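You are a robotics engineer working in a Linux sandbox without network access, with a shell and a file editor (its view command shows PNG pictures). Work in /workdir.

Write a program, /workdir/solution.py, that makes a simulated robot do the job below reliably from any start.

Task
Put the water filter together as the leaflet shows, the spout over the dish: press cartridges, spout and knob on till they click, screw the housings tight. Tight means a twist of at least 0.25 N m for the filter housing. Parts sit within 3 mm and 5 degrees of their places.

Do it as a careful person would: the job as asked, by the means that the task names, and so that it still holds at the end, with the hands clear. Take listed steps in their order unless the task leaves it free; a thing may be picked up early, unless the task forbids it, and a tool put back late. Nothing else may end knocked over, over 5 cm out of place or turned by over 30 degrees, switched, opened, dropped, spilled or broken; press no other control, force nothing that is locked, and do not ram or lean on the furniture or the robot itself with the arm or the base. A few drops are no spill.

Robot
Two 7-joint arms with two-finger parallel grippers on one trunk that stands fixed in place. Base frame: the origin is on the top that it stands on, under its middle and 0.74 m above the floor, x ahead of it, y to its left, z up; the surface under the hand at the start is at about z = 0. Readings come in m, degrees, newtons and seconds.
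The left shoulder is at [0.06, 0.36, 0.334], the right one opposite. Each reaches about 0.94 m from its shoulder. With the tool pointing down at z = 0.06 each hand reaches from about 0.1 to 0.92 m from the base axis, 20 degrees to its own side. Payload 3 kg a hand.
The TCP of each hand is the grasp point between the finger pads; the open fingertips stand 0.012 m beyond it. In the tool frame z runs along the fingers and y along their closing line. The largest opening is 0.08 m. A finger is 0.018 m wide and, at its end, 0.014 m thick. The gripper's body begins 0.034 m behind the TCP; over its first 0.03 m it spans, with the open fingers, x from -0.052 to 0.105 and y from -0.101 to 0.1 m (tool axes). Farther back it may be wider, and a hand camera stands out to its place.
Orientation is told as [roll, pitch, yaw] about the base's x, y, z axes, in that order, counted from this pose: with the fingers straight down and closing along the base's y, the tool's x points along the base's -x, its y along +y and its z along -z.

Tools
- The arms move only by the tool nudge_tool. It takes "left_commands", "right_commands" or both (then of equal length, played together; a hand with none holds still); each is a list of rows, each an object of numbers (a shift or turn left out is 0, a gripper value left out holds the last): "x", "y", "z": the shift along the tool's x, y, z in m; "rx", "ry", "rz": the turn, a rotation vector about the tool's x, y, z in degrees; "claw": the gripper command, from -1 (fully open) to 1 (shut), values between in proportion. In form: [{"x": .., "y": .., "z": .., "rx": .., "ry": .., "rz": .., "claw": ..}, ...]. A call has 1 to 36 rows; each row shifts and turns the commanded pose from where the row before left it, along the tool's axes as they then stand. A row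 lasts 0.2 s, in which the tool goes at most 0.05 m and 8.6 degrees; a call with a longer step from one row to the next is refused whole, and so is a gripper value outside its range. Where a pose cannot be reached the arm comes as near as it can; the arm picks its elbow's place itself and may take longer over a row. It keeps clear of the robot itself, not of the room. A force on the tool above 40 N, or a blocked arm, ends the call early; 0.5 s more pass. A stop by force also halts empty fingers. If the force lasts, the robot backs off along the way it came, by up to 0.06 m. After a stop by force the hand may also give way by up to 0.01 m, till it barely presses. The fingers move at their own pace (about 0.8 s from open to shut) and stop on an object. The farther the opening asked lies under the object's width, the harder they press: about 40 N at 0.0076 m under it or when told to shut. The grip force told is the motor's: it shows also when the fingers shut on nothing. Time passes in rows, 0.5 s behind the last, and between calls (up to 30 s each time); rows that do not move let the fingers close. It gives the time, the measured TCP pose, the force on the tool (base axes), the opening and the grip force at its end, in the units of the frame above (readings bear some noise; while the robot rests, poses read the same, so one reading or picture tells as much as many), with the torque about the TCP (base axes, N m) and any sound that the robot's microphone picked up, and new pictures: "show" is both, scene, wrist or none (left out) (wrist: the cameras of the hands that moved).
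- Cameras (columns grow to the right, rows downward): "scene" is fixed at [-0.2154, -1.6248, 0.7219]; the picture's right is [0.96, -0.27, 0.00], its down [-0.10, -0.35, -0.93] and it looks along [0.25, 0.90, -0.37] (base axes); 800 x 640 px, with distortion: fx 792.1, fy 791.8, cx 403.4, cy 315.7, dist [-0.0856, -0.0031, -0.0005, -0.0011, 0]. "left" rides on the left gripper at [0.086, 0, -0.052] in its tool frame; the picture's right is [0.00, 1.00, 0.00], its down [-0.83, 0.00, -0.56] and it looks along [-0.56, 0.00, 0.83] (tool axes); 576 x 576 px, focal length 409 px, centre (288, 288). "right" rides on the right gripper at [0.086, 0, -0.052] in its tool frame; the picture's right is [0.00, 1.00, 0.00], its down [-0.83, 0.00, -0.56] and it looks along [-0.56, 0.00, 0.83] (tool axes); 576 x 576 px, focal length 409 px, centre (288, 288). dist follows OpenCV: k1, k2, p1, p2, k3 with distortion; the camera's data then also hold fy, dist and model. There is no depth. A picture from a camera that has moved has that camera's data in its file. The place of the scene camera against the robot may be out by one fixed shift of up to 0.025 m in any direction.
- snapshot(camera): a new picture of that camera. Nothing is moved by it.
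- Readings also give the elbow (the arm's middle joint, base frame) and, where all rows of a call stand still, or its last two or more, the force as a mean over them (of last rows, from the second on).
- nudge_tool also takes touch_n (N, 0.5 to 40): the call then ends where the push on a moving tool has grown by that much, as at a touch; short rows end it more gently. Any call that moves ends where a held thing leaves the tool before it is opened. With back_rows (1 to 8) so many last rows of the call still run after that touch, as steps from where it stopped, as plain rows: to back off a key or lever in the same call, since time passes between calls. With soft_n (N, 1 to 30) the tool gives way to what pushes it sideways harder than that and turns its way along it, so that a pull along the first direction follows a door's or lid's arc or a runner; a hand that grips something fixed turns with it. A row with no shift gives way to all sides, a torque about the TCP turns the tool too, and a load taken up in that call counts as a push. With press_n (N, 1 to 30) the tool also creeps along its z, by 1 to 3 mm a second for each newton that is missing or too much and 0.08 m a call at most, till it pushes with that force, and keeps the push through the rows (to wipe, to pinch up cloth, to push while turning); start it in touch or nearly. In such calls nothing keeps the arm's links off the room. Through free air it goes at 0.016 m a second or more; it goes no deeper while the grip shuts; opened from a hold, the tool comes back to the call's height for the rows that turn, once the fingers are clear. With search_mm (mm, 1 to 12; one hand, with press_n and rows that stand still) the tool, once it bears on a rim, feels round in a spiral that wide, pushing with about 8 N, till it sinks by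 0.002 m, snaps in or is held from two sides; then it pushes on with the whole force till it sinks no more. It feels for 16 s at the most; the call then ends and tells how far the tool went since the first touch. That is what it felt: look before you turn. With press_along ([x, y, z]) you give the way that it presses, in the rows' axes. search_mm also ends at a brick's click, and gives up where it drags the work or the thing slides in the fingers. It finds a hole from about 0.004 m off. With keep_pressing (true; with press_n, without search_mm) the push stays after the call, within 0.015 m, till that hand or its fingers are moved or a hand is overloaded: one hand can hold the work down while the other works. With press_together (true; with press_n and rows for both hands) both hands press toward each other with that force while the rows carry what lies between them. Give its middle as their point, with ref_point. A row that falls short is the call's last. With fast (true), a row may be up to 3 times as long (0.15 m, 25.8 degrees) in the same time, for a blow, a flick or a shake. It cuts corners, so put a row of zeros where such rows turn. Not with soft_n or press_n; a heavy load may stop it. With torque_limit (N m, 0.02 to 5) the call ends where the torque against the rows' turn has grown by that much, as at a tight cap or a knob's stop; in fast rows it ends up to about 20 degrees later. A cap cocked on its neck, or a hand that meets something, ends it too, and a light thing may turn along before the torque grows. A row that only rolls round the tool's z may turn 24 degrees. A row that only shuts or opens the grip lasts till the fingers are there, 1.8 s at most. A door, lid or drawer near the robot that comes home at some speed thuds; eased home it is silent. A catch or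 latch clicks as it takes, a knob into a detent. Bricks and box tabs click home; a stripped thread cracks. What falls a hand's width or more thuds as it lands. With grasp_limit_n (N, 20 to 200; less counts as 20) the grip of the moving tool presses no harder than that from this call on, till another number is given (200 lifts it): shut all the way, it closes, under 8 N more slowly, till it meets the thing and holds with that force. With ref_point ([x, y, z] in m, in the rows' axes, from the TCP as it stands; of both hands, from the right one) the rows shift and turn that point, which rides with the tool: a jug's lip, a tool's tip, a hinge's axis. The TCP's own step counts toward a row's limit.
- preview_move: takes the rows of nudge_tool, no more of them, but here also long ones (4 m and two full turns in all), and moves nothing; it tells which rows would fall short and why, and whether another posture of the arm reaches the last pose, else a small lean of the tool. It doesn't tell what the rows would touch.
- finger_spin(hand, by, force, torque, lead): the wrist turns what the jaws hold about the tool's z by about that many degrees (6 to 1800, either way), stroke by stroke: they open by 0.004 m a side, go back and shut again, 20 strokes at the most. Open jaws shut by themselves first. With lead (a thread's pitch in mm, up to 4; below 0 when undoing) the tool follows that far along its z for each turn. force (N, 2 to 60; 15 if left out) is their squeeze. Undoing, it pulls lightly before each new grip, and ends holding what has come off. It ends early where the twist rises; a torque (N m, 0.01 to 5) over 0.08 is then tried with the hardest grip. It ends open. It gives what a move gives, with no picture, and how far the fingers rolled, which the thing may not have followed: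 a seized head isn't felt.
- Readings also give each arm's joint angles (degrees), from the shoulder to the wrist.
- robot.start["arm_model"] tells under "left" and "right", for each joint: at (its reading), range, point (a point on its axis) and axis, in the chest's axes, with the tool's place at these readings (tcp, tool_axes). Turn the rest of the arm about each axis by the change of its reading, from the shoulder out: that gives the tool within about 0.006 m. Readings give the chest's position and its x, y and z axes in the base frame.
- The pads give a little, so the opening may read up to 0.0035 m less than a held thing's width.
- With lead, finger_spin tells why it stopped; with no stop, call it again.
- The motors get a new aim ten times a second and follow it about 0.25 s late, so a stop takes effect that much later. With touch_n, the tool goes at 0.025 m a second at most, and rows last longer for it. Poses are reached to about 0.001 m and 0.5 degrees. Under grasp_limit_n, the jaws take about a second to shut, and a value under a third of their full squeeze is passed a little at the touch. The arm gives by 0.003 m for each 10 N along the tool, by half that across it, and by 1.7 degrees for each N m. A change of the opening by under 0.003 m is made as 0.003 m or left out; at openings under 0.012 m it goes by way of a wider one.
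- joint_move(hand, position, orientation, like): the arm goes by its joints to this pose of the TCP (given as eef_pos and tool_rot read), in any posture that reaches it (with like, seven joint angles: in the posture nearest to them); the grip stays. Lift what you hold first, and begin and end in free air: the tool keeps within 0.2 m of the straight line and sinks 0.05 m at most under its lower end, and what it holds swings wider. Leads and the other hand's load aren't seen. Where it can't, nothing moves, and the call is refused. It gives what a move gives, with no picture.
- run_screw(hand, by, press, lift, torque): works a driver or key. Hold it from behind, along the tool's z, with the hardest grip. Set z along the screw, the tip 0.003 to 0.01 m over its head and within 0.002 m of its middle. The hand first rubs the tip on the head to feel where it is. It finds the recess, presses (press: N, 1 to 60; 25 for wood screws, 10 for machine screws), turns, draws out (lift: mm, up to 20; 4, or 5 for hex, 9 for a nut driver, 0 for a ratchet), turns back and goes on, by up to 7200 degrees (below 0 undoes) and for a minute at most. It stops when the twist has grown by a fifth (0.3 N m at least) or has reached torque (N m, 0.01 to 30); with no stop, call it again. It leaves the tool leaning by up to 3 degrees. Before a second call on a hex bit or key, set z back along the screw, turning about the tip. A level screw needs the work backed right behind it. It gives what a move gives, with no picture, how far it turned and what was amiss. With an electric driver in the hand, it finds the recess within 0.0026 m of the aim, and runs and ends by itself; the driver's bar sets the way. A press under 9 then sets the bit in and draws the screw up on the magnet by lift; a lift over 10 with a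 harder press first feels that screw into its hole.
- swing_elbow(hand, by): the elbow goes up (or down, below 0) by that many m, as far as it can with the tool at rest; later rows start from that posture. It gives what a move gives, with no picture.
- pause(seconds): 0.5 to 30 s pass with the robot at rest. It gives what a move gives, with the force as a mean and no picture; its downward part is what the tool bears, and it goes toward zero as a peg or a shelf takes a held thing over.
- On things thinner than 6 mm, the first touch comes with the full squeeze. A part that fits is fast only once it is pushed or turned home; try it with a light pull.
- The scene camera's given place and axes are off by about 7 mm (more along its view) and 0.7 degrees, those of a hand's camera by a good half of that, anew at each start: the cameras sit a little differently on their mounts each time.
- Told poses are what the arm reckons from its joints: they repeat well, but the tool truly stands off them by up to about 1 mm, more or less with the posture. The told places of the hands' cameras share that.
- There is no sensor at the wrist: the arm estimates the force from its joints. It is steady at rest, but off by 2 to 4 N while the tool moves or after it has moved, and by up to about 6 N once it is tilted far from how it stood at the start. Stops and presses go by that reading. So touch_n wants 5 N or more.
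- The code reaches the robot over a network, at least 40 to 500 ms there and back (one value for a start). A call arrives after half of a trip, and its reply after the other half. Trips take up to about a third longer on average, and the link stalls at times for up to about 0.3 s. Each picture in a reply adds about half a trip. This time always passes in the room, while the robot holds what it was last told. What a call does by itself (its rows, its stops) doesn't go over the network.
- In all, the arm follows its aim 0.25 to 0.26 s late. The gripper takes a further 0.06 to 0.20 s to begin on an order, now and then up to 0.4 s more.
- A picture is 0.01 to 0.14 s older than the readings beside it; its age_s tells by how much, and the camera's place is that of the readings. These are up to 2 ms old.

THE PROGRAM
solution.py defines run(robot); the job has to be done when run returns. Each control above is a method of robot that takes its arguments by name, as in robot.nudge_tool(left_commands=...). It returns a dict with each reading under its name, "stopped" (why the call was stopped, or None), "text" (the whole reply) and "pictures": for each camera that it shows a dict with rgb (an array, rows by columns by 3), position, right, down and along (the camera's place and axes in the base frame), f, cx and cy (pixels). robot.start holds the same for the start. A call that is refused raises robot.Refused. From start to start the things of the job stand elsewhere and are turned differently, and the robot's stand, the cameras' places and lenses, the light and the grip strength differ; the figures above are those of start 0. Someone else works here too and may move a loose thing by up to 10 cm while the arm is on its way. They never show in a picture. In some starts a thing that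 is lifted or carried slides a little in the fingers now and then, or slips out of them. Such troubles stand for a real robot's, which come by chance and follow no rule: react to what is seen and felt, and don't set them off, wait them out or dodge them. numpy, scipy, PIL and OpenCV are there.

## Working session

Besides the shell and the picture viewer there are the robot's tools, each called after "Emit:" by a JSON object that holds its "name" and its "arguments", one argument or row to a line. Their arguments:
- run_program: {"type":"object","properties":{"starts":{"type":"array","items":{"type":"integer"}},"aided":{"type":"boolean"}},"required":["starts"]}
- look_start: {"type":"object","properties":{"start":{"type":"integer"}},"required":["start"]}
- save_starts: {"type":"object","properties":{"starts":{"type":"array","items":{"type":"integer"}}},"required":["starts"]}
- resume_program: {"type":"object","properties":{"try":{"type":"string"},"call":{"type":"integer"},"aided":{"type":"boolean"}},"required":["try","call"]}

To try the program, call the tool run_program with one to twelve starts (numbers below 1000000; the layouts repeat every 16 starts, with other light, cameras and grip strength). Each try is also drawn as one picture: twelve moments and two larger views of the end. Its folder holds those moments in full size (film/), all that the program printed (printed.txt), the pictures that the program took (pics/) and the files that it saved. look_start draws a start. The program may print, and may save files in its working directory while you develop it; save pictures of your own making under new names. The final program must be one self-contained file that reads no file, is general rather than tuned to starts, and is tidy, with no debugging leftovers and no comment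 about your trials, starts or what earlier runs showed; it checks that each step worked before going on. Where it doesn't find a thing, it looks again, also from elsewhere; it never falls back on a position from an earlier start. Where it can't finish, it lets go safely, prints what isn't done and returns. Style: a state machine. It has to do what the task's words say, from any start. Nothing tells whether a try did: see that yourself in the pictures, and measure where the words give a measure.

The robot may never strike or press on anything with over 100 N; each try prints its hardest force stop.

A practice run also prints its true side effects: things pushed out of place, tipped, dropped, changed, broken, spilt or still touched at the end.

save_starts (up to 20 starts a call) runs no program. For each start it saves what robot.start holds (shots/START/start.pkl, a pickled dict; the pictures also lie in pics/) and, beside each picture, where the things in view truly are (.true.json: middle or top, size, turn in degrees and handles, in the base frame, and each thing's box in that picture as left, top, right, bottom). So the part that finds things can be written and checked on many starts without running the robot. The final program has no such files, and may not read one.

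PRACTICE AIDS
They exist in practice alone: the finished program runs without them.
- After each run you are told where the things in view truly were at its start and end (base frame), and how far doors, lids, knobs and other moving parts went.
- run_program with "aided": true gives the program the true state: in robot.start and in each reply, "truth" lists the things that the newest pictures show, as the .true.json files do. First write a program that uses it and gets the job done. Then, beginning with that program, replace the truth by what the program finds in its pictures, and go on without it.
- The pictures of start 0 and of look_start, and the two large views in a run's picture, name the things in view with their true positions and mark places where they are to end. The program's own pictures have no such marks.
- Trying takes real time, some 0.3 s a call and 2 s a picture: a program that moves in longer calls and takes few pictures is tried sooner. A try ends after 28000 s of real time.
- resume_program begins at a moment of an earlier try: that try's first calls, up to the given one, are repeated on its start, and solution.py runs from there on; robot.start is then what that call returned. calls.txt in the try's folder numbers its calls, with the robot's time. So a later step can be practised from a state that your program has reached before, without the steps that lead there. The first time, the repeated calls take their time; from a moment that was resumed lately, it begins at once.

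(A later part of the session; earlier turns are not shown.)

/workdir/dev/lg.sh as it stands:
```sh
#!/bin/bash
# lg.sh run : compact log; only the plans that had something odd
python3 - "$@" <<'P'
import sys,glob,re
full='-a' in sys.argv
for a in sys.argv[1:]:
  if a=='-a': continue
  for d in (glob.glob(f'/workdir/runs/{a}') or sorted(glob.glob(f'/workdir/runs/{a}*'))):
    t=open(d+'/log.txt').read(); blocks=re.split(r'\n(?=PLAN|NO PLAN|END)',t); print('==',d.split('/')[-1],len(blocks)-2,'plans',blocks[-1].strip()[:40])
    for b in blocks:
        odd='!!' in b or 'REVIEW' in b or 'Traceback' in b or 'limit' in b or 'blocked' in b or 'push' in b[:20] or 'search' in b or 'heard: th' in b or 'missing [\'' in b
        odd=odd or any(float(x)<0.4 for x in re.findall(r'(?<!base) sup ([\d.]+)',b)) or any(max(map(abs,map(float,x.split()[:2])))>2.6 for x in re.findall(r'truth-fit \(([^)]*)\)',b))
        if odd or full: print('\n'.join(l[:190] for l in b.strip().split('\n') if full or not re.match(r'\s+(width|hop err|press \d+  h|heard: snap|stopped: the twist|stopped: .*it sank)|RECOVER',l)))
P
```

```bash
cd /workdir; python3 dev/rv.py 035_start81 103 104 106 108 110 123; cat src/45_shapes.py | sed -n '1,211p'
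```

```text
# ---------------------------------------------------------------------------
# The things on the table. A part's frame lies in the middle of the end that
# goes down when it is fitted, with z up along its axis.
# ---------------------------------------------------------------------------
DECK, NECK_TOP = 0.030, 0.0525
NECKS = [(0.008, y) for y in (0.140, 0.055, -0.030)]
LABELS = [(-0.041, y) for _, y in NECKS]
RECESS, SPOUT_POST, KNOB_POST = (-0.021, -0.102), (0.034, -0.102), (0.020, -0.158)
UPRIGHT = np.eye(4)
MIXES = {"red": (1, -0.5, -0.5), "green": (-0.5, 1, -0.5), "blue": (-1, 0, 1), "wood": (1, 0, -1),
         "white": GREY, "black": tuple(-share for share in GREY), "busy": GREY}


def rectangle(x, y, z, half_x, half_y):
    return [(x + i * half_x, y + j * half_y, z) for i, j in ((-1, -1), (1, -1), (1, 1), (-1, 1))]


def chamfered(radius, height, foot, head):
    """The profile of a cylinder whose rims are cut back by so much."""
    return [(0, 0), (radius - foot, 0), (radius, foot), (radius, height - head), (radius - head, height), (0, height)]


class Shape:
    """What a thing looks like: its colour cue, its solids and the ways it can lie (pose, headings)."""

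    def __init__(self, name, cue, solids, lies):
        self.name, self.cue, self.solids, self.lies = name, cue, solids, lies
        self.mix, self.signed, self.shiny = MIXES[cue], cue not in ("busy", "white"), False
        self.contrast, self.tolerance = 6 if cue in ("white", "black", "busy") else 10, 0.0006
        corners = np.vstack([solid.corners for solid in solids])
        self.middle = (corners.min(0) + corners.max(0)) / 2

    def creases(self, eye):
        """The lines in view that lie within the outline."""
        return []


class Fixture(Shape):
    """A shape whose outline is a fixed set of lines."""

    def __init__(self, name, cue, solids, headings, lines, inside, outside):
        super().__init__(name, cue, solids, [(UPRIGHT, headings)])
        self.signed, self.lines = False, joined(lines)
        self.inside, self.outside = joined(inside)[0], joined(outside)[0]

    def probes(self, lie):
        """Points that bear the shape's cue, and points round it that don't."""
        return self.inside, self.outside

    def outline(self, eye):
        return self.lines


class Round(Shape):
    """A turned shape.

    Its profile runs in (radius, z) from the inside of its foot outward, up and inward.
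    Seams are circles that show on its flank; plate is the radius of one on its top.
    """

    def __init__(self, name, cue, profile, rolls=True, seams=(), plate=None):
        self.profile, self.seams, self.plate = np.array(profile, float), seams, plate
        self.radius, self.height = self.profile.max(0).tolist()
        self.flipped = shift(z=self.height) @ turn(0, 180)
        self.lying = shift(z=self.radius) @ turn(1, 90) @ shift(z=-self.height / 2)
        super().__init__(name, cue, [post(0, 0, 0, self.height, self.radius)],
                         [(UPRIGHT, [0])] + [(self.lying, range(0, 180, 10))] * rolls)
        size = min(self.radius, self.height / 2)
        spread = circle(0, 0, 0, self.radius - size, 1 if size == self.radius else 24)
        levels = np.linspace(size, self.height - size, 1 + math.ceil((self.height - 2 * size) / size * 1.5))
        self.balls = np.array([(x, y, z, size) for x, y, _ in spread for z in levels])

    def leaning(self, degrees):
        """The pose in which it leans by that much on one of its rims."""
        pose = turn(1, degrees)
        return moved(pose, -carry(pose, self.solids[0].corners)[:, 2].min() * UP)

    def probes(self, lie):
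        floor = lie[2, 3] - (self.radius if lie[2, 2] < 0.5 else 0)
        if lie[2, 2] < 0.5:
            inside = [trace(rectangle(0, 0, self.radius, self.height / 2 - 0.004, self.radius * share), 0.008)
                      for share in (0.2, 0.75)]
            outside = [trace(rectangle(0, 0, self.radius, self.height / 2 + 0.009, self.radius + 0.007), 0.008)]
        elif self.profile[0, 0] > 0:
            inside = [trace(circle(0, 0, self.height, self.radius - 0.0025), 0.006)]
            outside = [trace(circle(0, 0, self.height, self.radius + step), 0.01) for step in (-0.013, 0.008)]
        else:
            inside = [trace(circle(0, 0, z, self.radius * share), 0.008)
                      for z, share in ((self.height, 0.3), (self.height, 0.75), (self.height / 2, 0.6))]
            outside = [trace(circle(0, 0, self.height, self.radius + 0.008), 0.008)]
        return joined(inside)[0] + floor * UP, joined(outside)[0] + floor * UP

    @cached_property
    def outward(self):
        return circle(0, 0, 0, 1, max(24, round(1600 * self.radius)))

    def outline(self, eye):
        """The rims and flanks that part the faces turned to the eye from the others."""
        out, lines = self.outward, []
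        radii, heights = self.profile.T
        facing = ((out @ eye - radii[:-1, None]) * np.diff(heights)[:, None]
                  - ((eye[2] - heights[:-1]) * np.diff(radii))[:, None]) > 0
        for i in range(int(radii[0] == 0), len(facing)):
            if not (self.plate and eye[2] > self.height and heights[i] == self.height):
                way = facing[i - 1].astype(int) - facing[i]
                rim, along = out * radii[i] + UP * heights[i], np.cross(UP, out) * way[:, None]
                lines.append((rim[way != 0], along[way != 0]))
            if heights[i + 1] - heights[i] > 0.004 and np.hypot(*eye[:2]) > radii[i] * 1.05:
                for side in (1, -1):
                    angle = math.atan2(eye[1], eye[0]) + side * math.acos(radii[i] / np.hypot(*eye[:2]))
                    ends = [(radii[i] * math.cos(angle), radii[i] * math.sin(angle), z) for z in heights[i:i + 2]]
                    lines.append(trace(ends[::-side], 0.003, closed=False))
        return joined(lines)

    def creases(self, eye):
        out = self.outward
        front = out[out @ eye > self.radius]
        lines = [(front * radius + UP * z, np.cross(UP, front)) for radius, z in self.seams
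                 if 0.003 < z < self.height - 0.003 or (eye[2] - z) * (z - self.height / 2) > 0]
        if self.plate and eye[2] > self.height:
            lines += [(out * self.plate + UP * self.height, np.cross(UP, out))] * 2
        return lines


class Grille(Round):
    """The dish with its slots, which run along x."""

    def __init__(self, dish):
        super().__init__(dish.name, dish.cue, dish.profile, plate=dish.plate)
        end = circle(0, 0, self.height, 0.00125, 12)[np.arange(-3, 4)]
        self.slots = [np.vstack([end + (half, 0, 0), (end + (half, 0, 0)) * [-1, -1, 1]]) + (0, 0.0058 * row, 0)
                      for row, half in enumerate((0.0101, 0.0153, 0.0179, 0.0187, 0.0179, 0.0153, 0.0101), -3)]
        self.marks = [trace(slot, 0.003) for slot in self.slots]

    def creases(self, eye):
        return super().creases(eye) + self.marks


class Spout(Shape):
    """A collar and a bent tube; the hook points along -x."""

    def __init__(self):
        self.radius, self.height, self.gauge, self.loop = 0.013, 0.15, 0.004, shift(-0.028, 0, 0.118)
        self.collar = Round("collar", "busy", chamfered(self.radius, 0.04, 0.0005, 0.0015))
        self.tube = trace(self.spine(5), 0.003, False)
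        spine = self.spine(30)
        lying = [shift(-0.075, 0, 0.013) @ turn(1, 93.6) @ turn(2, side) for side in (90, -90)]
        super().__init__("spout", "busy", self.collar.solids + [rod(a, b, 0.0045) for a, b in zip(spine, spine[1:])],
                         [(lie, range(0, 360, 5)) for lie in lying] + [(UPRIGHT, range(0, 360, 15))])
        self.shiny, self.tolerance = True, 0.001
        self.balls = np.vstack([self.collar.balls, np.insert(self.tube[0][::3], 3, self.gauge, 1)])

    def spine(self, step):
        """The tube's middle line, with a corner every so many degrees of the hook."""
        hook = origin(self.loop @ turn(1, -np.arange(0, 181, step)) @ shift(0.028))
        return np.vstack([[0, 0, 0.04], hook, hook[-1] - 0.01 * UP])

    def probes(self, lie):
        points, along = (column[::3] for column in self.tube)
        across = np.cross(along, [0, 1, 0]) if lie[2, 2] < 0.5 else np.array([0, 1, 0])
        collar = np.array([(x, 0, z) for x in (-0.007, 0.007) for z in (0.005, 0.015, 0.025, 0.035)])
        outside = [points + 0.013 * across, points - 0.013 * across, collar * [3.2, 1, 1]]
        return carry(lie, np.vstack([points, collar])), carry(lie, np.vstack(outside))

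    def outline(self, eye):
        points, along = self.tube
        across = unit(np.cross(along, eye - points)) * self.gauge
        clear = np.abs((unit(eye - points) * along).sum(1)) < 0.93
        flanks = [((points + side * across)[clear], -side * along[clear]) for side in (1, -1)]
        points, along = joined([self.collar.outline(eye)] + flanks)
        shown = ~np.any([solid.hides(eye, points, 0.02) for solid in self.solids], 0)
        return points[shown], along[shown]


def on_leaflet(*spots):
    """Points of the leaflet's slanted face, given across it and up it."""
    return [(up * 0.5, across, up * 0.866) for across, up in spots]


BASE = Fixture(
    "base", "white",
    [box((-0.058, 0.058), (-0.185, 0.185), (0, DECK)), box((-0.013, 0.013), (-0.208, 0.208), (0, 0.007)),
     post(*SPOUT_POST, DECK, 0.0503, 0.006), post(*KNOB_POST, DECK, 0.044, 0.005)]
    + [post(*neck, DECK, NECK_TOP, 0.0235) for neck in NECKS],
    range(-60, 61, 2),
    [trace(rectangle(0, 0, DECK, 0.058, 0.185), 0.008), trace(circle(*RECESS, DECK, 0.0293, 72), 0.006)]
    + [trace(rectangle(*label, DECK, 0.0097, 0.025), 0.006) for label in LABELS]
    + [trace(circle(*neck, NECK_TOP, 0.020, 72), 0.005) for neck in NECKS],
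    [trace(rectangle(0, 0, DECK, 0.05, 0.177), 0.03)], [trace(rectangle(0, 0, DECK, 0.07, 0.2), 0.03)])
RULES = ([trace(on_leaflet((-0.202, up), (0.202, up)), 0.012, False) for up in (0.001, 0.010, 0.097, 0.185)]
         + [trace(on_leaflet((y, 0.010), (y, 0.185)), 0.012, False)
            for y in (-0.21, -0.202, -0.0675, 0.0675, 0.202, 0.21)])
LEAFLET = Fixture(
    "leaflet", "busy", [Solid([(x, y, z) for y in (-0.21, 0.21) for x, z in ((0, 0), (0.153, 0.265), (0.193, 0))])],
    range(-45, 46, 1), RULES, RULES + [trace(on_leaflet((-0.19, 0.045), (0.19, 0.045)), 0.012, False)],
    [trace([(-0.014, -0.21, 0), (-0.014, 0.21, 0)], 0.012, False)]
    + [trace(on_leaflet((y, 0), (y, 0.15)), 0.012, False) for y in (-0.225, 0.225)])
REST = Fixture(
    "spout rest", "wood",
    [box((-0.045, 0.045), (-0.035, 0.035), (0, 0.008)), box((-0.025, 0.025), (-0.006, 0.006), (0, 0.028))],
    range(0, 180, 6), [trace(rectangle(0, 0, 0.008, 0.045, 0.035), 0.005)],
    [trace(rectangle(0, 0, 0.008, 0.04, 0.03), 0.01)], [trace(rectangle(0, 0, 0.008, 0.051, 0.041), 0.01)])

RING = Round("seal ring", "red", [(0.0249, 0), (0.0293, 0), (0.0293, 0.008), (0.0249, 0.008), (0.0249, 0)], rolls=False)
CARTRIDGES = [Round(f"{colour} cartridge", colour, chamfered(0.0171, 0.085, 0.0008, 0.0006),
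                    seams=[(0.0167, 0.0004), (0.0167, 0.0847)]) for colour in ("white", "black", "green")]
HOUSING = Round("housing", "blue", chamfered(0.0282, 0.098, 0.0001, 0.0022), seams=[(0.028, 0.016), (0.028, 0.09)])
DISH = Round("dish", "busy", chamfered(0.028, 0.02, 0.001, 0.001), plate=0.025)
GRILLE = Grille(DISH)
KNOB = Round("knob", "blue", chamfered(0.0145, 0.026, 0.0002, 0.002))
SPOUT = Spout()
```

View /workdir/v/a.png

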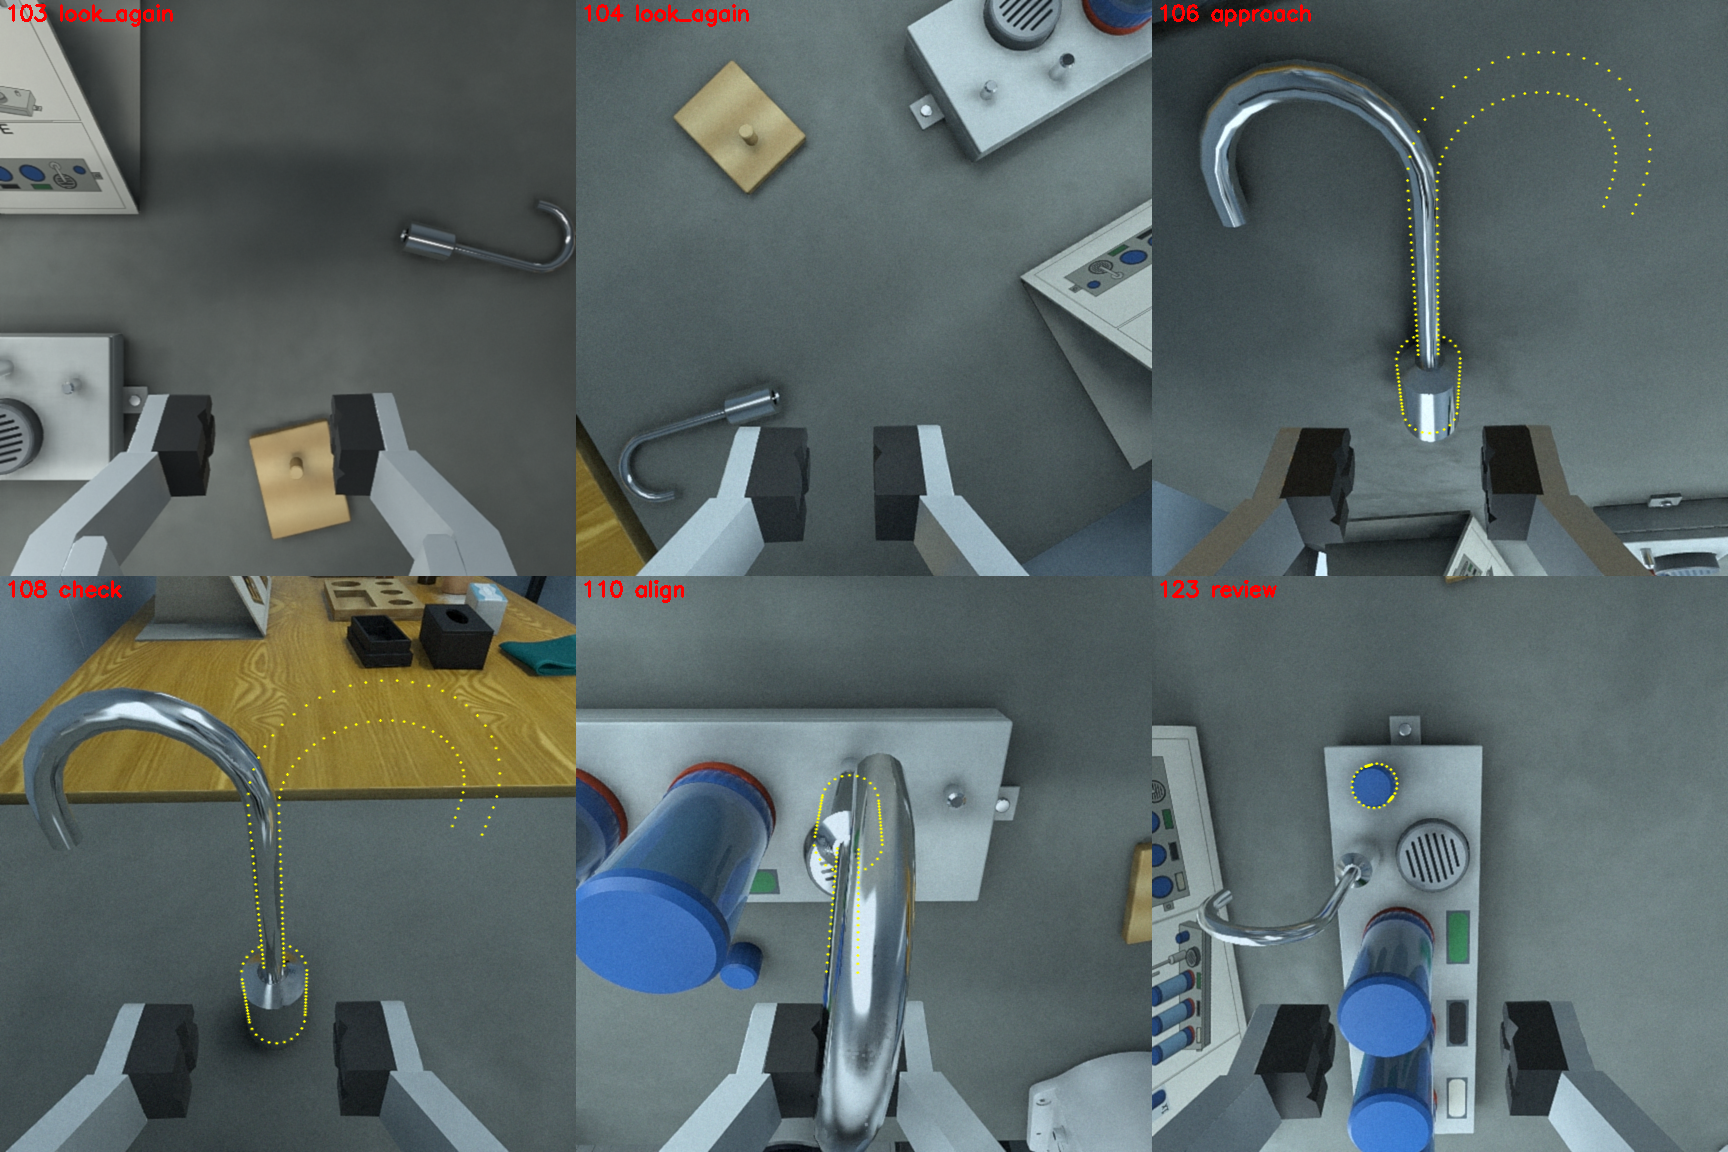

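```bash
cd /workdir; bash dev/lg.sh 035_start80 -a | cut -c1-150 | sed -n '/spout at/,$p' | grep -v "seatfit look\|seatfit surv\|hop err\|RECOVER" | head -90; echo; bash dev/lg.sh 035_start83 | cut -c1-150 | grep -v "seatfit\|hop err\|RECOVER" | head -120
```

```text
PLAN 384s right spout at [ 0.419 -0.09   0.075] grip z125 tilt 0 -> up
   v39 appro d(-0.1 0.2 0.0) turn 0 sup 0.71 truth-fit (0.1 0.1 -0.2)
   width 0.0084
   stopped: stopped in row 10 (right hand): the held thing left the tool; the commanded pose is now the measured one
   heard: thud
!! Setback: stopped in row 10 (right hand): the held thing left the tool; the commanded pose is now the measured one
   (v40 in carry)
   feel off (0.0 0.0 0.0)
LOOK_AGAIN
SURVEY
SURVEYED ['white', 'black', 'green'] missing [] base (360.0 -120.2 -0.0) ['(2.3 2.0 3.6)', '(1.4 0.5 2.3)']
PLAN 500s right black cartridge at [0.325 0.125 0.017] grip z16 tilt 90 -> lie
   v58 appro d(0.8 0.5 -0.0) turn 0 sup 0.96 truth-fit (-1.0 0.3 -0.1)
   width 0.0328
   v59 fit black d(-1.4 -0.2 -0.0) rot[ 0 -2  0] sup 0.80 truth-fit (0.1 -1.6 -0.4)
   feel off (0.7 -0.1 5.0)
   v60 check d(0.1 -1.5 -0.0) turn 0 sup 0.82 truth-fit (-0.1 -0.4 -0.1)
PLAN 569s right black cartridge at [ 0.53  -0.462  0.017] grip z42 tilt 60 -> up
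!! hop off 10.0
   v61 appro d(-0.1 -0.9 -0.0) turn 0 sup 0.82 truth-fit (-0.0 0.5 -0.1)
   width 0.0321
   v62 fit black d(0.1 0.1 -0.2) rot[0 0 0] sup 0.45 truth-fit (0.9 -0.4 0.1)
   feel off (-0.2 0.3 6.4)
   v63 check d(-0.1 -0.3 -0.0) turn 0 sup 0.87 truth-fit (0.1 -0.5 0.5)
PLAN 617s right black cartridge at [ 0.53  -0.46   0.042] grip z52 tilt 0 -> seat
   v64 appro d(-0.2 -0.1 -0.0) turn 0 sup 0.83 truth-fit (0.3 -0.4 0.5)
   width 0.0330
   v65 fit black d(-0.6 0.3 -0.4) rot[ 0 -1  0] sup 0.83 truth-fit (0.2 0.0 -0.5)
   feel off (0.3 -0.4 12.1)
   press 15  h 2.6 
   heard: snap
   press 22  h 0.4 
   v66 seatfit check black d(0.7 -0.6 0.1) turn 0.6 s 0.75
PLAN 657s right white cartridge at [0.462 0.127 0.017] grip z30 tilt 105 -> lie
   v67 appro d(-0.4 -0.1 0.0) turn 0 sup 0.74 truth-fit (-0.5 0.8 -0.1)
   width 0.0317
   v68 fit white d(-0.7 -0.0 -0.4) rot[ 0 -1  0] sup 0.85 truth-fit (-0.0 0.8 -0.5)
   feel off (0.1 1.0 7.6)
   v69 check d(-3.8 4.2 0.0) turn 0 sup 1.00 truth-fit (-0.2 -0.0 -0.1)
PLAN 695s right white cartridge at [0.346 0.204 0.017] grip z69 tilt 60 -> up
   v70 appro d(0.7 0.8 0.0) turn 0 sup 0.79 truth-fit (-1.0 -0.9 -0.1)
   width 0.0321
   v71 fit white d(-0.9 -0.2 -0.8) rot[0 1 0] sup 0.20 truth-fit (-10.4 6.2 -11.0)
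   feel off (0.3 0.4 20.3)
!! Setback: the place isn't free
   (v72 in set_down)
   feel off (-0.4 0.0 -0.3)
   v73 fit white d(-1.1 -0.3 -0.8) rot[0 1 0] sup 0.25 truth-fit (-11.6 0.2 -11.4)
   feel off (1.0 -0.1 20.3)
   v74 check d(-2.2 -5.8 0.0) turn 0 sup 0.14 truth-fit (-19.8 5.0 0.5)
!! Setback: the white cartridge isn't where it was put
LOOK_AGAIN
PLAN 763s right white cartridge at [0.328 0.198 0.042] grip z52 tilt 0 -> seat
   v78 appro d(-0.2 0.2 -0.0) turn 0 sup 0.88 truth-fit (-0.2 0.5 0.5)
   width 0.0326
   v79 fit white d(-3.1 -0.3 11.2) rot[0 3 0] sup 0.67 truth-fit (-0.1 0.4 -7.3)
   feel off (0.7 -0.4 23.4)
   stopped: stopped in row 8 (right hand): it sank and bears again, or is held from two sides; the commanded pose is now the measured one
   press 10 {'search_mm': 4} h 15.5  touch: [0.0003, 0.0001, -0.0053]
   press 15  h 12.4 
   press 22  h 10.7 
   heard: snap
   press 30  h 7.4 
   v80 seatfit check white d(0.8 -1.2 0.1) turn 1.6 s 0.89
PLAN 807s right green cartridge at [0.328 0.322 0.017] grip z69 tilt 90 -> lie
   v81 appro d(-0.4 0.1 -0.0) turn 0 sup 0.86 truth-fit (-0.1 -0.1 -0.1)
   width 0.0326
   stopped: stopped in row 19 (right hand): the held thing left the tool; the commanded pose is now the measured one
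   heard: thud
!! Setback: stopped in row 19 (right hand): the held thing left the tool; the commanded pose is now the measured one
   (v82 in carry)
   feel off (-0.4 -0.4 0.4)
LOOK_AGAIN
PLAN 865s left green cartridge at [0.432 0.08  0.017] grip z69 tilt 60 -> lie
   v86 appro d(0.3 0.1 -0.0) turn 0 sup 0.88 truth-fit (-0.9 -0.0 -0.1)
   width 0.0330
   v87 fit green d(-0.1 0.8 -0.2) rot[-1 -1  1] sup 1.00 truth-fit (-0.5 -0.6 -0.1)
   feel off (-0.1 -0.2 6.9)
   v88 check d(0.4 0.1 -0.0) turn 0 sup 1.00 truth-fit (-0.4 -0.9 -0.1)
PLAN 903s left green cartridge at [0.35  0.22  0.017] grip z69 tilt 48 -> up
   v89 appro d(-0.0 0.0 -0.0) turn 0 sup 0.96 truth-fit (-0.4 -1.0 -0.1)
   width 0.0332
   v90 fit green d(0.6 -0.0 0.1) rot[ 0 -1  0] sup 0.98 truth-fit (-0.9 0.6 -0.8)
   feel off (0.3 -0.5 6.9)
   v91 check d(0.5 -0.5 0.0) turn 0 sup 0.96 truth-fit (-0.5 -0.3 0.5)
PLAN 943s left green cartridge at [0.351 0.219 0.043] grip z69 tilt 48 -> up
   v92 appro d(0.6 -0.4 -0.0) turn 0 sup 0.83 truth-fit (-1.1 0.0 0.5)
   orient green 0.00
   width 0.0332
   v93 fit green d(-0.4 0.2 -0.5) rot[ 0 -1  0] sup 1.00 truth-fit (-1.1 0.3 -0.9)

== 035_start83 37 plans END clock 1627 real 1869
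PLAN 236s left green cartridge at [ 0.31  -0.031  0.017] grip z69 tilt 48 -> up
   v30 appro d(0.0 0.0 0.0) turn 0 sup 0.00 truth-fit (-52.1 67.6 -0.1)
!! Setback: the green cartridge isn't where it was
   (v31 in approach)
LOOK_AGAIN
PLAN 365s left black cartridge at [0.299 0.125 0.017] grip z55 tilt 75 -> lie
   v41 appro d(0.2 -0.2 -0.0) turn 0 sup 0.78 truth-fit (0.3 0.5 -0.1)
   stopped: stopped in row 7 (left hand): the held thing left the tool; the commanded pose is now the measured one
!! Setback: stopped in row 7 (left hand): the held thing left the tool; the commanded pose is now the measured one
   (v42 in grasp)
   feel off (0.0 0.7 0.2)
LOOK_AGAIN
PLAN 701s left housing at [0.489 0.25  0.049] grip z92 tilt 0 -> seat
   v67 appro d(-1.2 -0.1 -0.0) turn 0 sup 0.86 truth-fit (-0.1 0.0 -0.0)
   stopped: stopped in row 4 (left hand): the held thing left the tool; the commanded pose is now the measured one
!! Setback: stopped in row 4 (left hand): the held thing left the tool; the commanded pose is now the measured one
   (v68 in carry)
   feel off (-0.4 -0.2 0.3)
LOOK_AGAIN
PLAN 896s right housing at [0.541 0.183 0.028] grip z82 tilt 75 -> lie
   v78 appro d(-0.6 0.5 -0.0) turn 0 sup 0.95 truth-fit (0.0 0.4 -0.2)
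   stopped: stopped in row 6 (right hand): the held thing left the tool; the commanded pose is now the measured one
!! Setback: stopped in row 6 (right hand): the held thing left the tool; the commanded pose is now the measured one
   (v79 in grasp)
   feel off (-0.4 -0.2 0.7)
LOOK_AGAIN
PLAN 941s right housing at [ 0.417 -0.015  0.093] grip z92 tilt 0 -> seat
   v83 appro d(-1.6 0.5 0.0) turn 0 sup 0.13 truth-fit (3.6 -1.3 -20.4)
!! Setback: the housing isn't where it was
   (v84 in approach)
LOOK_AGAIN
PLAN 967s left housing at [0.492 0.148 0.028] grip z16 tilt 105 -> lie
   v88 appro d(0.7 -0.1 0.0) turn 0 sup 0.87 truth-fit (-0.3 0.2 -0.2)
   v89 fit housi d(0.3 0.2 -0.9) rot[0 1 0] sup 0.90 truth-fit (-0.7 -1.1 -0.4)
   feel off (-0.4 0.9 7.0)
   v90 check d(9.0 -4.6 3.2) turn 9 sup 0.40 truth-fit (4.0 -3.0 -3.4)
PLAN 1013s left housing at [0.619 0.265 0.031] grip z82 tilt 60 -> up
   v91 appro d(2.3 -3.1 -3.2) turn 6 sup 0.51 truth-fit (1.7 0.2 -0.2)
   stopped: stopped in row 5 (left hand): the held thing left the tool; the commanded pose is now the measured one
!! Setback: stopped in row 5 (left hand): the held thing left the tool; the commanded pose is now the measured one
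   (v92 in grasp)
   feel off (-0.1 0.4 -0.5)
LOOK_AGAIN
PLAN 1095s push left housing at [0.71  0.21  0.028] [0.    0.051 0.   ] [ 0.47 -0.47 -0.74]
   v99 appro d(2.9 -5.6 -0.0) turn 0 sup 0.07 truth-fit (-2.6 5.9 -0.2)
!! Setback: the housing isn't where it was
   (v100 in approach)
LOOK_AGAIN
!! hop off 11.0
!! hop off 6.0
PLAN 1130s push left housing at [0.71  0.21  0.028] [0.    0.051 0.   ] [ 0.47 -0.47 -0.74]
   v104 appro d(-1.0 -8.4 -0.0) turn 4 sup 0.17 truth-fit (1.3 8.8 -0.2)
!! Setback: the housing isn't where it was
   (v105 in approach)
LOOK_AGAIN
!! hop off 7.0
!! hop off 11.0
!! hop off 8.0
PLAN 1167s push left housing at [0.71  0.209 0.028] [0.    0.051 0.   ] [ 0.47 -0.47 -0.74]
   v109 appro d(0.9 -6.5 -0.0) turn 1 sup 0.10 truth-fit (-0.6 7.1 -0.2)
!! Setback: the housing isn't where it was
   (v110 in approach)
LOOK_AGAIN
!! hop off 7.0
!! hop off 11.0
!! hop off 8.0
PLAN 1203s push left housing at [0.71  0.21  0.028] [0.    0.051 0.   ] [ 0.47 -0.47 -0.74]
   v114 appro d(-0.1 0.1 -0.0) turn 0 sup 0.02 truth-fit (0.3 0.3 -0.2)
!! Setback: the housing isn't where it was
   (v115 in approach)
LOOK_AGAIN
!! hop off 7.0
!! hop off 11.0
!! hop off 8.0
PLAN 1240s push left housing at [0.71  0.21  0.028] [0.    0.051 0.   ] [ 0.47 -0.47 -0.74]
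   v119 appro d(1.2 -6.5 -0.0) turn 0 sup 0.06 truth-fit (-0.8 6.9 -0.2)
!! Setback: the housing isn't where it was
   (v120 in approach)
LOOK_AGAIN
!! hop off 7.0
!! hop off 11.0
!! hop off 8.0
PLAN 1277s push left housing at [0.71  0.21  0.028] [0.    0.051 0.   ] [ 0.47 -0.47 -0.74]
   v124 appro d(-0.6 -7.3 -0.0) turn 4 sup 0.12 truth-fit (0.8 7.7 -0.2)
!! Setback: the housing isn't where it was
   (v125 in approach)
LOOK_AGAIN
!! hop off 7.0
!! hop off 11.0
!! hop off 7.0
PLAN 1314s push left housing at [0.71  0.21  0.028] [0.    0.051 0.   ] [ 0.47 -0.47 -0.74]
   v129 appro d(1.6 -6.5 -0.0) turn 1 sup 0.11 truth-fit (-1.3 6.8 -0.2)
!! Setback: the housing isn't where it was
   (v130 in approach)
LOOK_AGAIN
!! hop off 7.0
!! hop off 11.0
!! hop off 8.0
PLAN 1350s push left housing at [0.71  0.209 0.028] [0.    0.051 0.   ] [ 0.47 -0.47 -0.74]
   v134 appro d(-0.9 -8.4 -0.0) turn 4 sup 0.16 truth-fit (1.3 9.0 -0.2)
!! Setback: the housing isn't where it was
   (v135 in approach)
LOOK_AGAIN
!! hop off 7.0
!! hop off 11.0
!! hop off 7.0
PLAN 1387s push left housing at [0.71  0.21  0.028] [0.    0.051 0.   ] [ 0.47 -0.47 -0.74]
   v139 appro d(-0.0 0.0 -0.0) turn 0 sup 0.01 truth-fit (0.3 0.5 -0.2)
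!! Setback: the housing isn't where it was
   (v140 in approach)
LOOK_AGAIN
!! hop off 7.0
!! hop off 11.0
!! hop off 8.0
PLAN 1424s push left housing at [0.71  0.21  0.028] [0.    0.051 0.   ] [ 0.47 -0.47 -0.74]
   v144 appro d(-1.1 -6.9 -0.0) turn 4 sup 0.16 truth-fit (1.2 7.2 -0.2)
!! Setback: the housing isn't where it was
   (v145 in approach)
LOOK_AGAIN
```

```bash
cd /workdir; python3 dev/rv.py 035_start83 90 91 93 95 99 114;  bash dev/lg.sh 035_start80 -a | cut -c1-150 | awk '/PLAN/{p=/spout at/} p||/^!!/' | grep -v "seatfit look\|seatfit surv\|hop err\|RECOVER" | tail -n +14 | head -70
```

```text
!! hop off 10.0
!! Setback: the place isn't free
!! Setback: the white cartridge isn't where it was put
!! Setback: stopped in row 19 (right hand): the held thing left the tool; the commanded pose is now the measured one
!! Setback: there is no way to the green cartridge
!! Setback: stopped in row 5 (left hand): the held thing left the tool; the commanded pose is now the measured one
!! Setback: stopped in row 11 (right hand): the held thing left the tool; the commanded pose is now the measured one
!! Setback: stopped in row 7 (right hand): the held thing left the tool; the commanded pose is now the measured one
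!! Setback: there is no way to the spout
!! Setback: there is no way to the spout
!! Setback: there is no way to the spout
!! Not done: a spout isn't fitted.
!! Not done: a knob isn't fitted.
```

View /workdir/v/a.png

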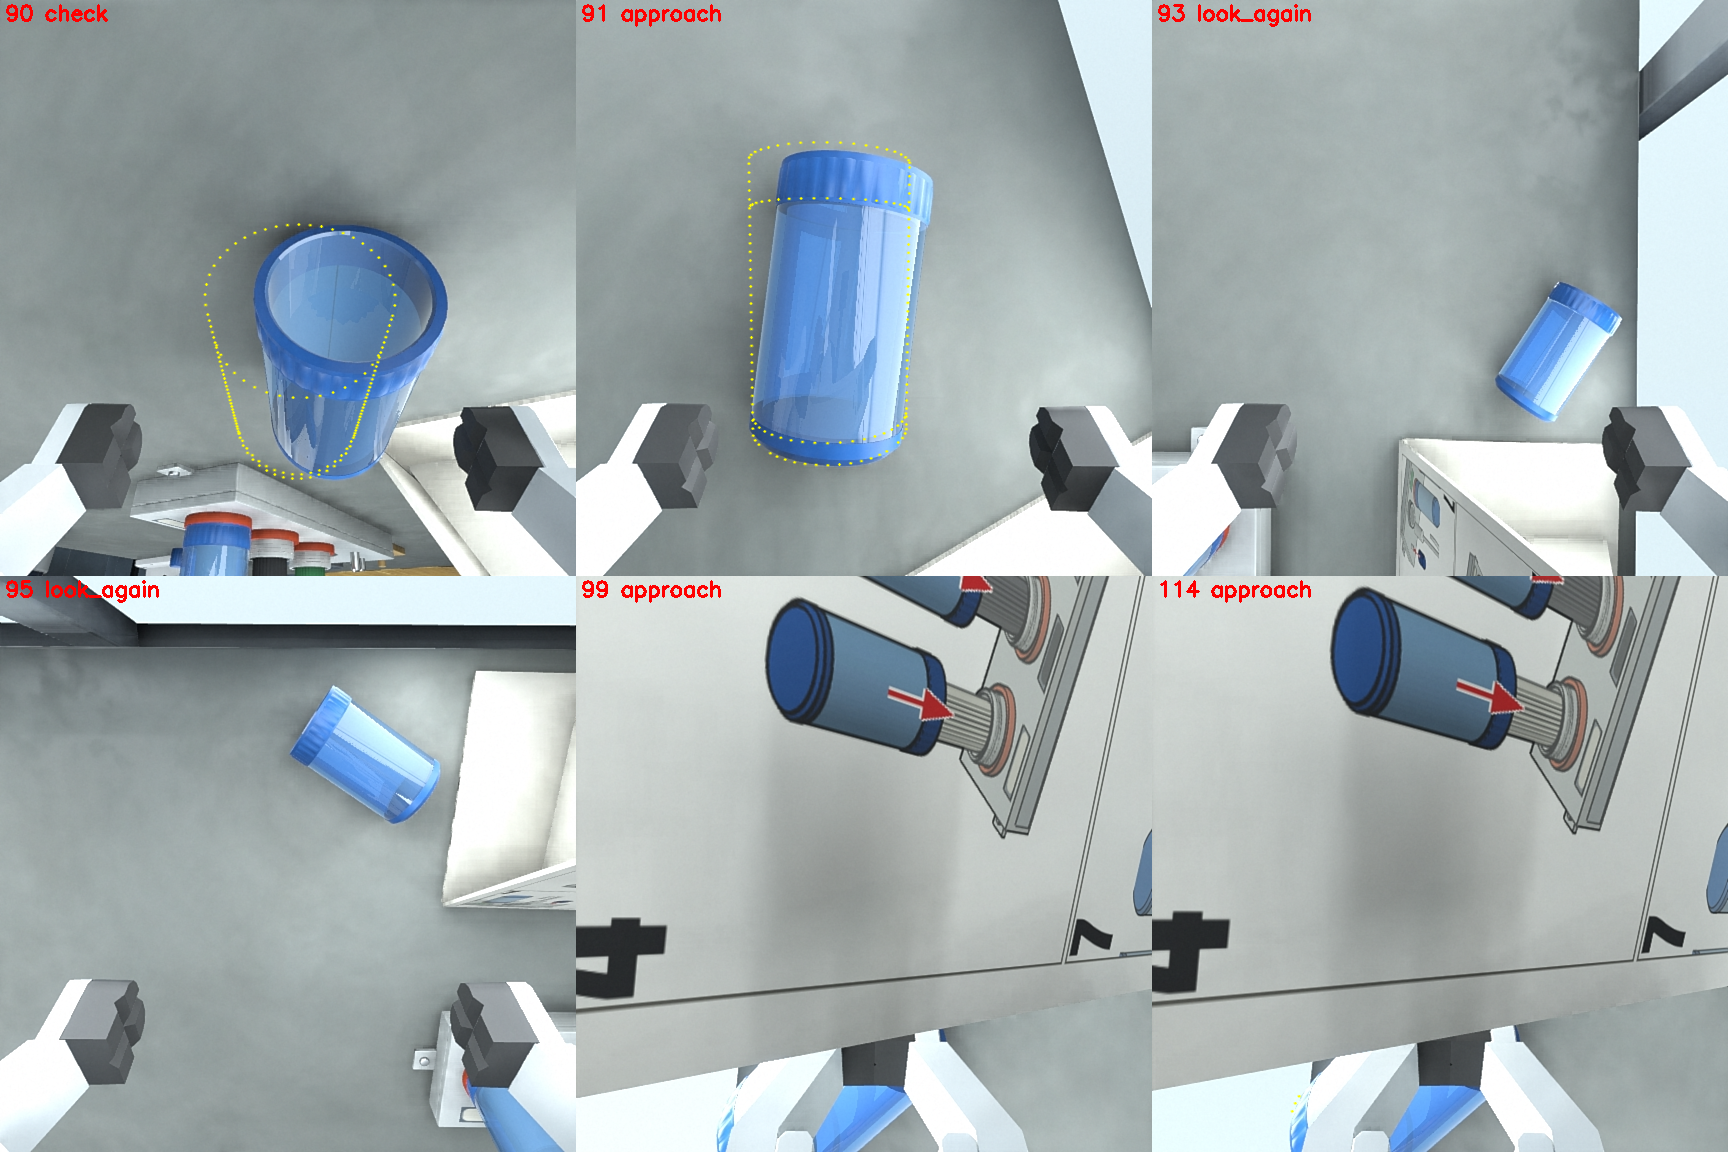

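```bash
cd /workdir; bash dev/lg.sh 035_start80 -a | cut -c1-150 | grep -v "seatfit look\|seatfit surv\|hop err\|RECOVER" | grep -B32 -A12 "no way to the green" | cut -c1-130;  bash dev/lg.sh 035_start80 -a | cut -c1-150 | grep -v "seatfit look\|hop err\|RECOVER" | grep -A6 "no way to the spout" | head -12; python3 dev/rv.py 035_start80 41 42 43
```

```text
   width 0.0330
   v87 fit green d(-0.1 0.8 -0.2) rot[-1 -1  1] sup 1.00 truth-fit (-0.5 -0.6 -0.1)
   feel off (-0.1 -0.2 6.9)
   v88 check d(0.4 0.1 -0.0) turn 0 sup 1.00 truth-fit (-0.4 -0.9 -0.1)
PLAN 903s left green cartridge at [0.35  0.22  0.017] grip z69 tilt 48 -> up
   v89 appro d(-0.0 0.0 -0.0) turn 0 sup 0.96 truth-fit (-0.4 -1.0 -0.1)
   width 0.0332
   v90 fit green d(0.6 -0.0 0.1) rot[ 0 -1  0] sup 0.98 truth-fit (-0.9 0.6 -0.8)
   feel off (0.3 -0.5 6.9)
   v91 check d(0.5 -0.5 0.0) turn 0 sup 0.96 truth-fit (-0.5 -0.3 0.5)
PLAN 943s left green cartridge at [0.351 0.219 0.043] grip z69 tilt 48 -> up
   v92 appro d(0.6 -0.4 -0.0) turn 0 sup 0.83 truth-fit (-1.1 0.0 0.5)
   orient green 0.00
   width 0.0332
   v93 fit green d(-0.4 0.2 -0.5) rot[ 0 -1  0] sup 1.00 truth-fit (-1.1 0.3 -0.9)
   feel off (0.8 -0.6 6.7)
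   v94 check d(0.9 -0.6 0.0) turn 0 sup 1.00 truth-fit (0.1 0.7 0.5)
PLAN 975s left green cartridge at [0.391 0.379 0.043] grip z69 tilt 48 -> up
   v95 appro d(0.9 0.0 -0.0) turn 0 sup 0.82 truth-fit (-0.8 0.7 0.5)
   orient green 0.00
   width 0.0332
   v96 fit green d(-0.3 -0.3 -0.5) rot[ 0 -1  0] sup 1.00 truth-fit (-0.8 0.4 -0.0)
   feel off (-0.1 0.2 6.8)
   v97 check d(-0.5 -0.3 0.0) turn 0 sup 0.99 truth-fit (-0.5 0.5 0.5)
PLAN 1006s left green cartridge at [0.369 0.22  0.043] grip z69 tilt 48 -> up
   v98 appro d(0.5 -0.2 0.0) turn 0 sup 0.83 truth-fit (-1.0 0.6 0.5)
   orient green 0.00
   width 0.0330
   v99 fit green d(-1.2 0.1 0.2) rot[ 0 -1  0] sup 1.00 truth-fit (-0.8 0.3 -0.2)
   feel off (-0.4 -0.3 6.6)
   v100 check d(-1.2 -0.4 0.0) turn 0 sup 0.97 truth-fit (0.2 0.5 0.5)
NO PLAN
!! Setback: there is no way to the green cartridge
   (v101 in choose)
SURVEY
SURVEYED ['white', 'black', 'green'] missing [] base (360.0 -120.2 -0.0) ['(2.3 2.0 3.6)', '(1.4 0.5 2.3)']
PLAN 1105s left green cartridge at [0.39  0.379 0.042] grip z52 tilt 0 -> seat
   v116 appro d(-0.1 0.2 -0.0) turn 0 sup 0.77 truth-fit (-0.5 0.5 0.5)
   width 0.0330
   v117 fit green d(-0.8 -0.2 -0.5) rot[ 0 -1  0] sup 0.96 truth-fit (0.2 0.3 -0.9)
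   feel off (0.3 -0.4 12.8)
   press 15  h 5.7 
   press 22  h 4.3 
   heard: snap
   press 30  h 0.6 
!! Setback: there is no way to the spout
   (v161 in choose)
SURVEY
SURVEYED ['white', 'black', 'green'] missing [] base (360.0 -120.2 -0.0) ['(2.3 2.0 3.6)', '(1.4 0.5 2.3)']
NO PLAN
!! Setback: there is no way to the spout
   (v176 in choose)
SURVEY
SURVEYED ['white', 'black', 'green'] missing [] base (360.0 -120.2 -0.0) ['(2.3 2.0 3.6)', '(1.4 0.5 2.3)']
NO PLAN
!! Setback: there is no way to the spout
   (v191 in choose)
```

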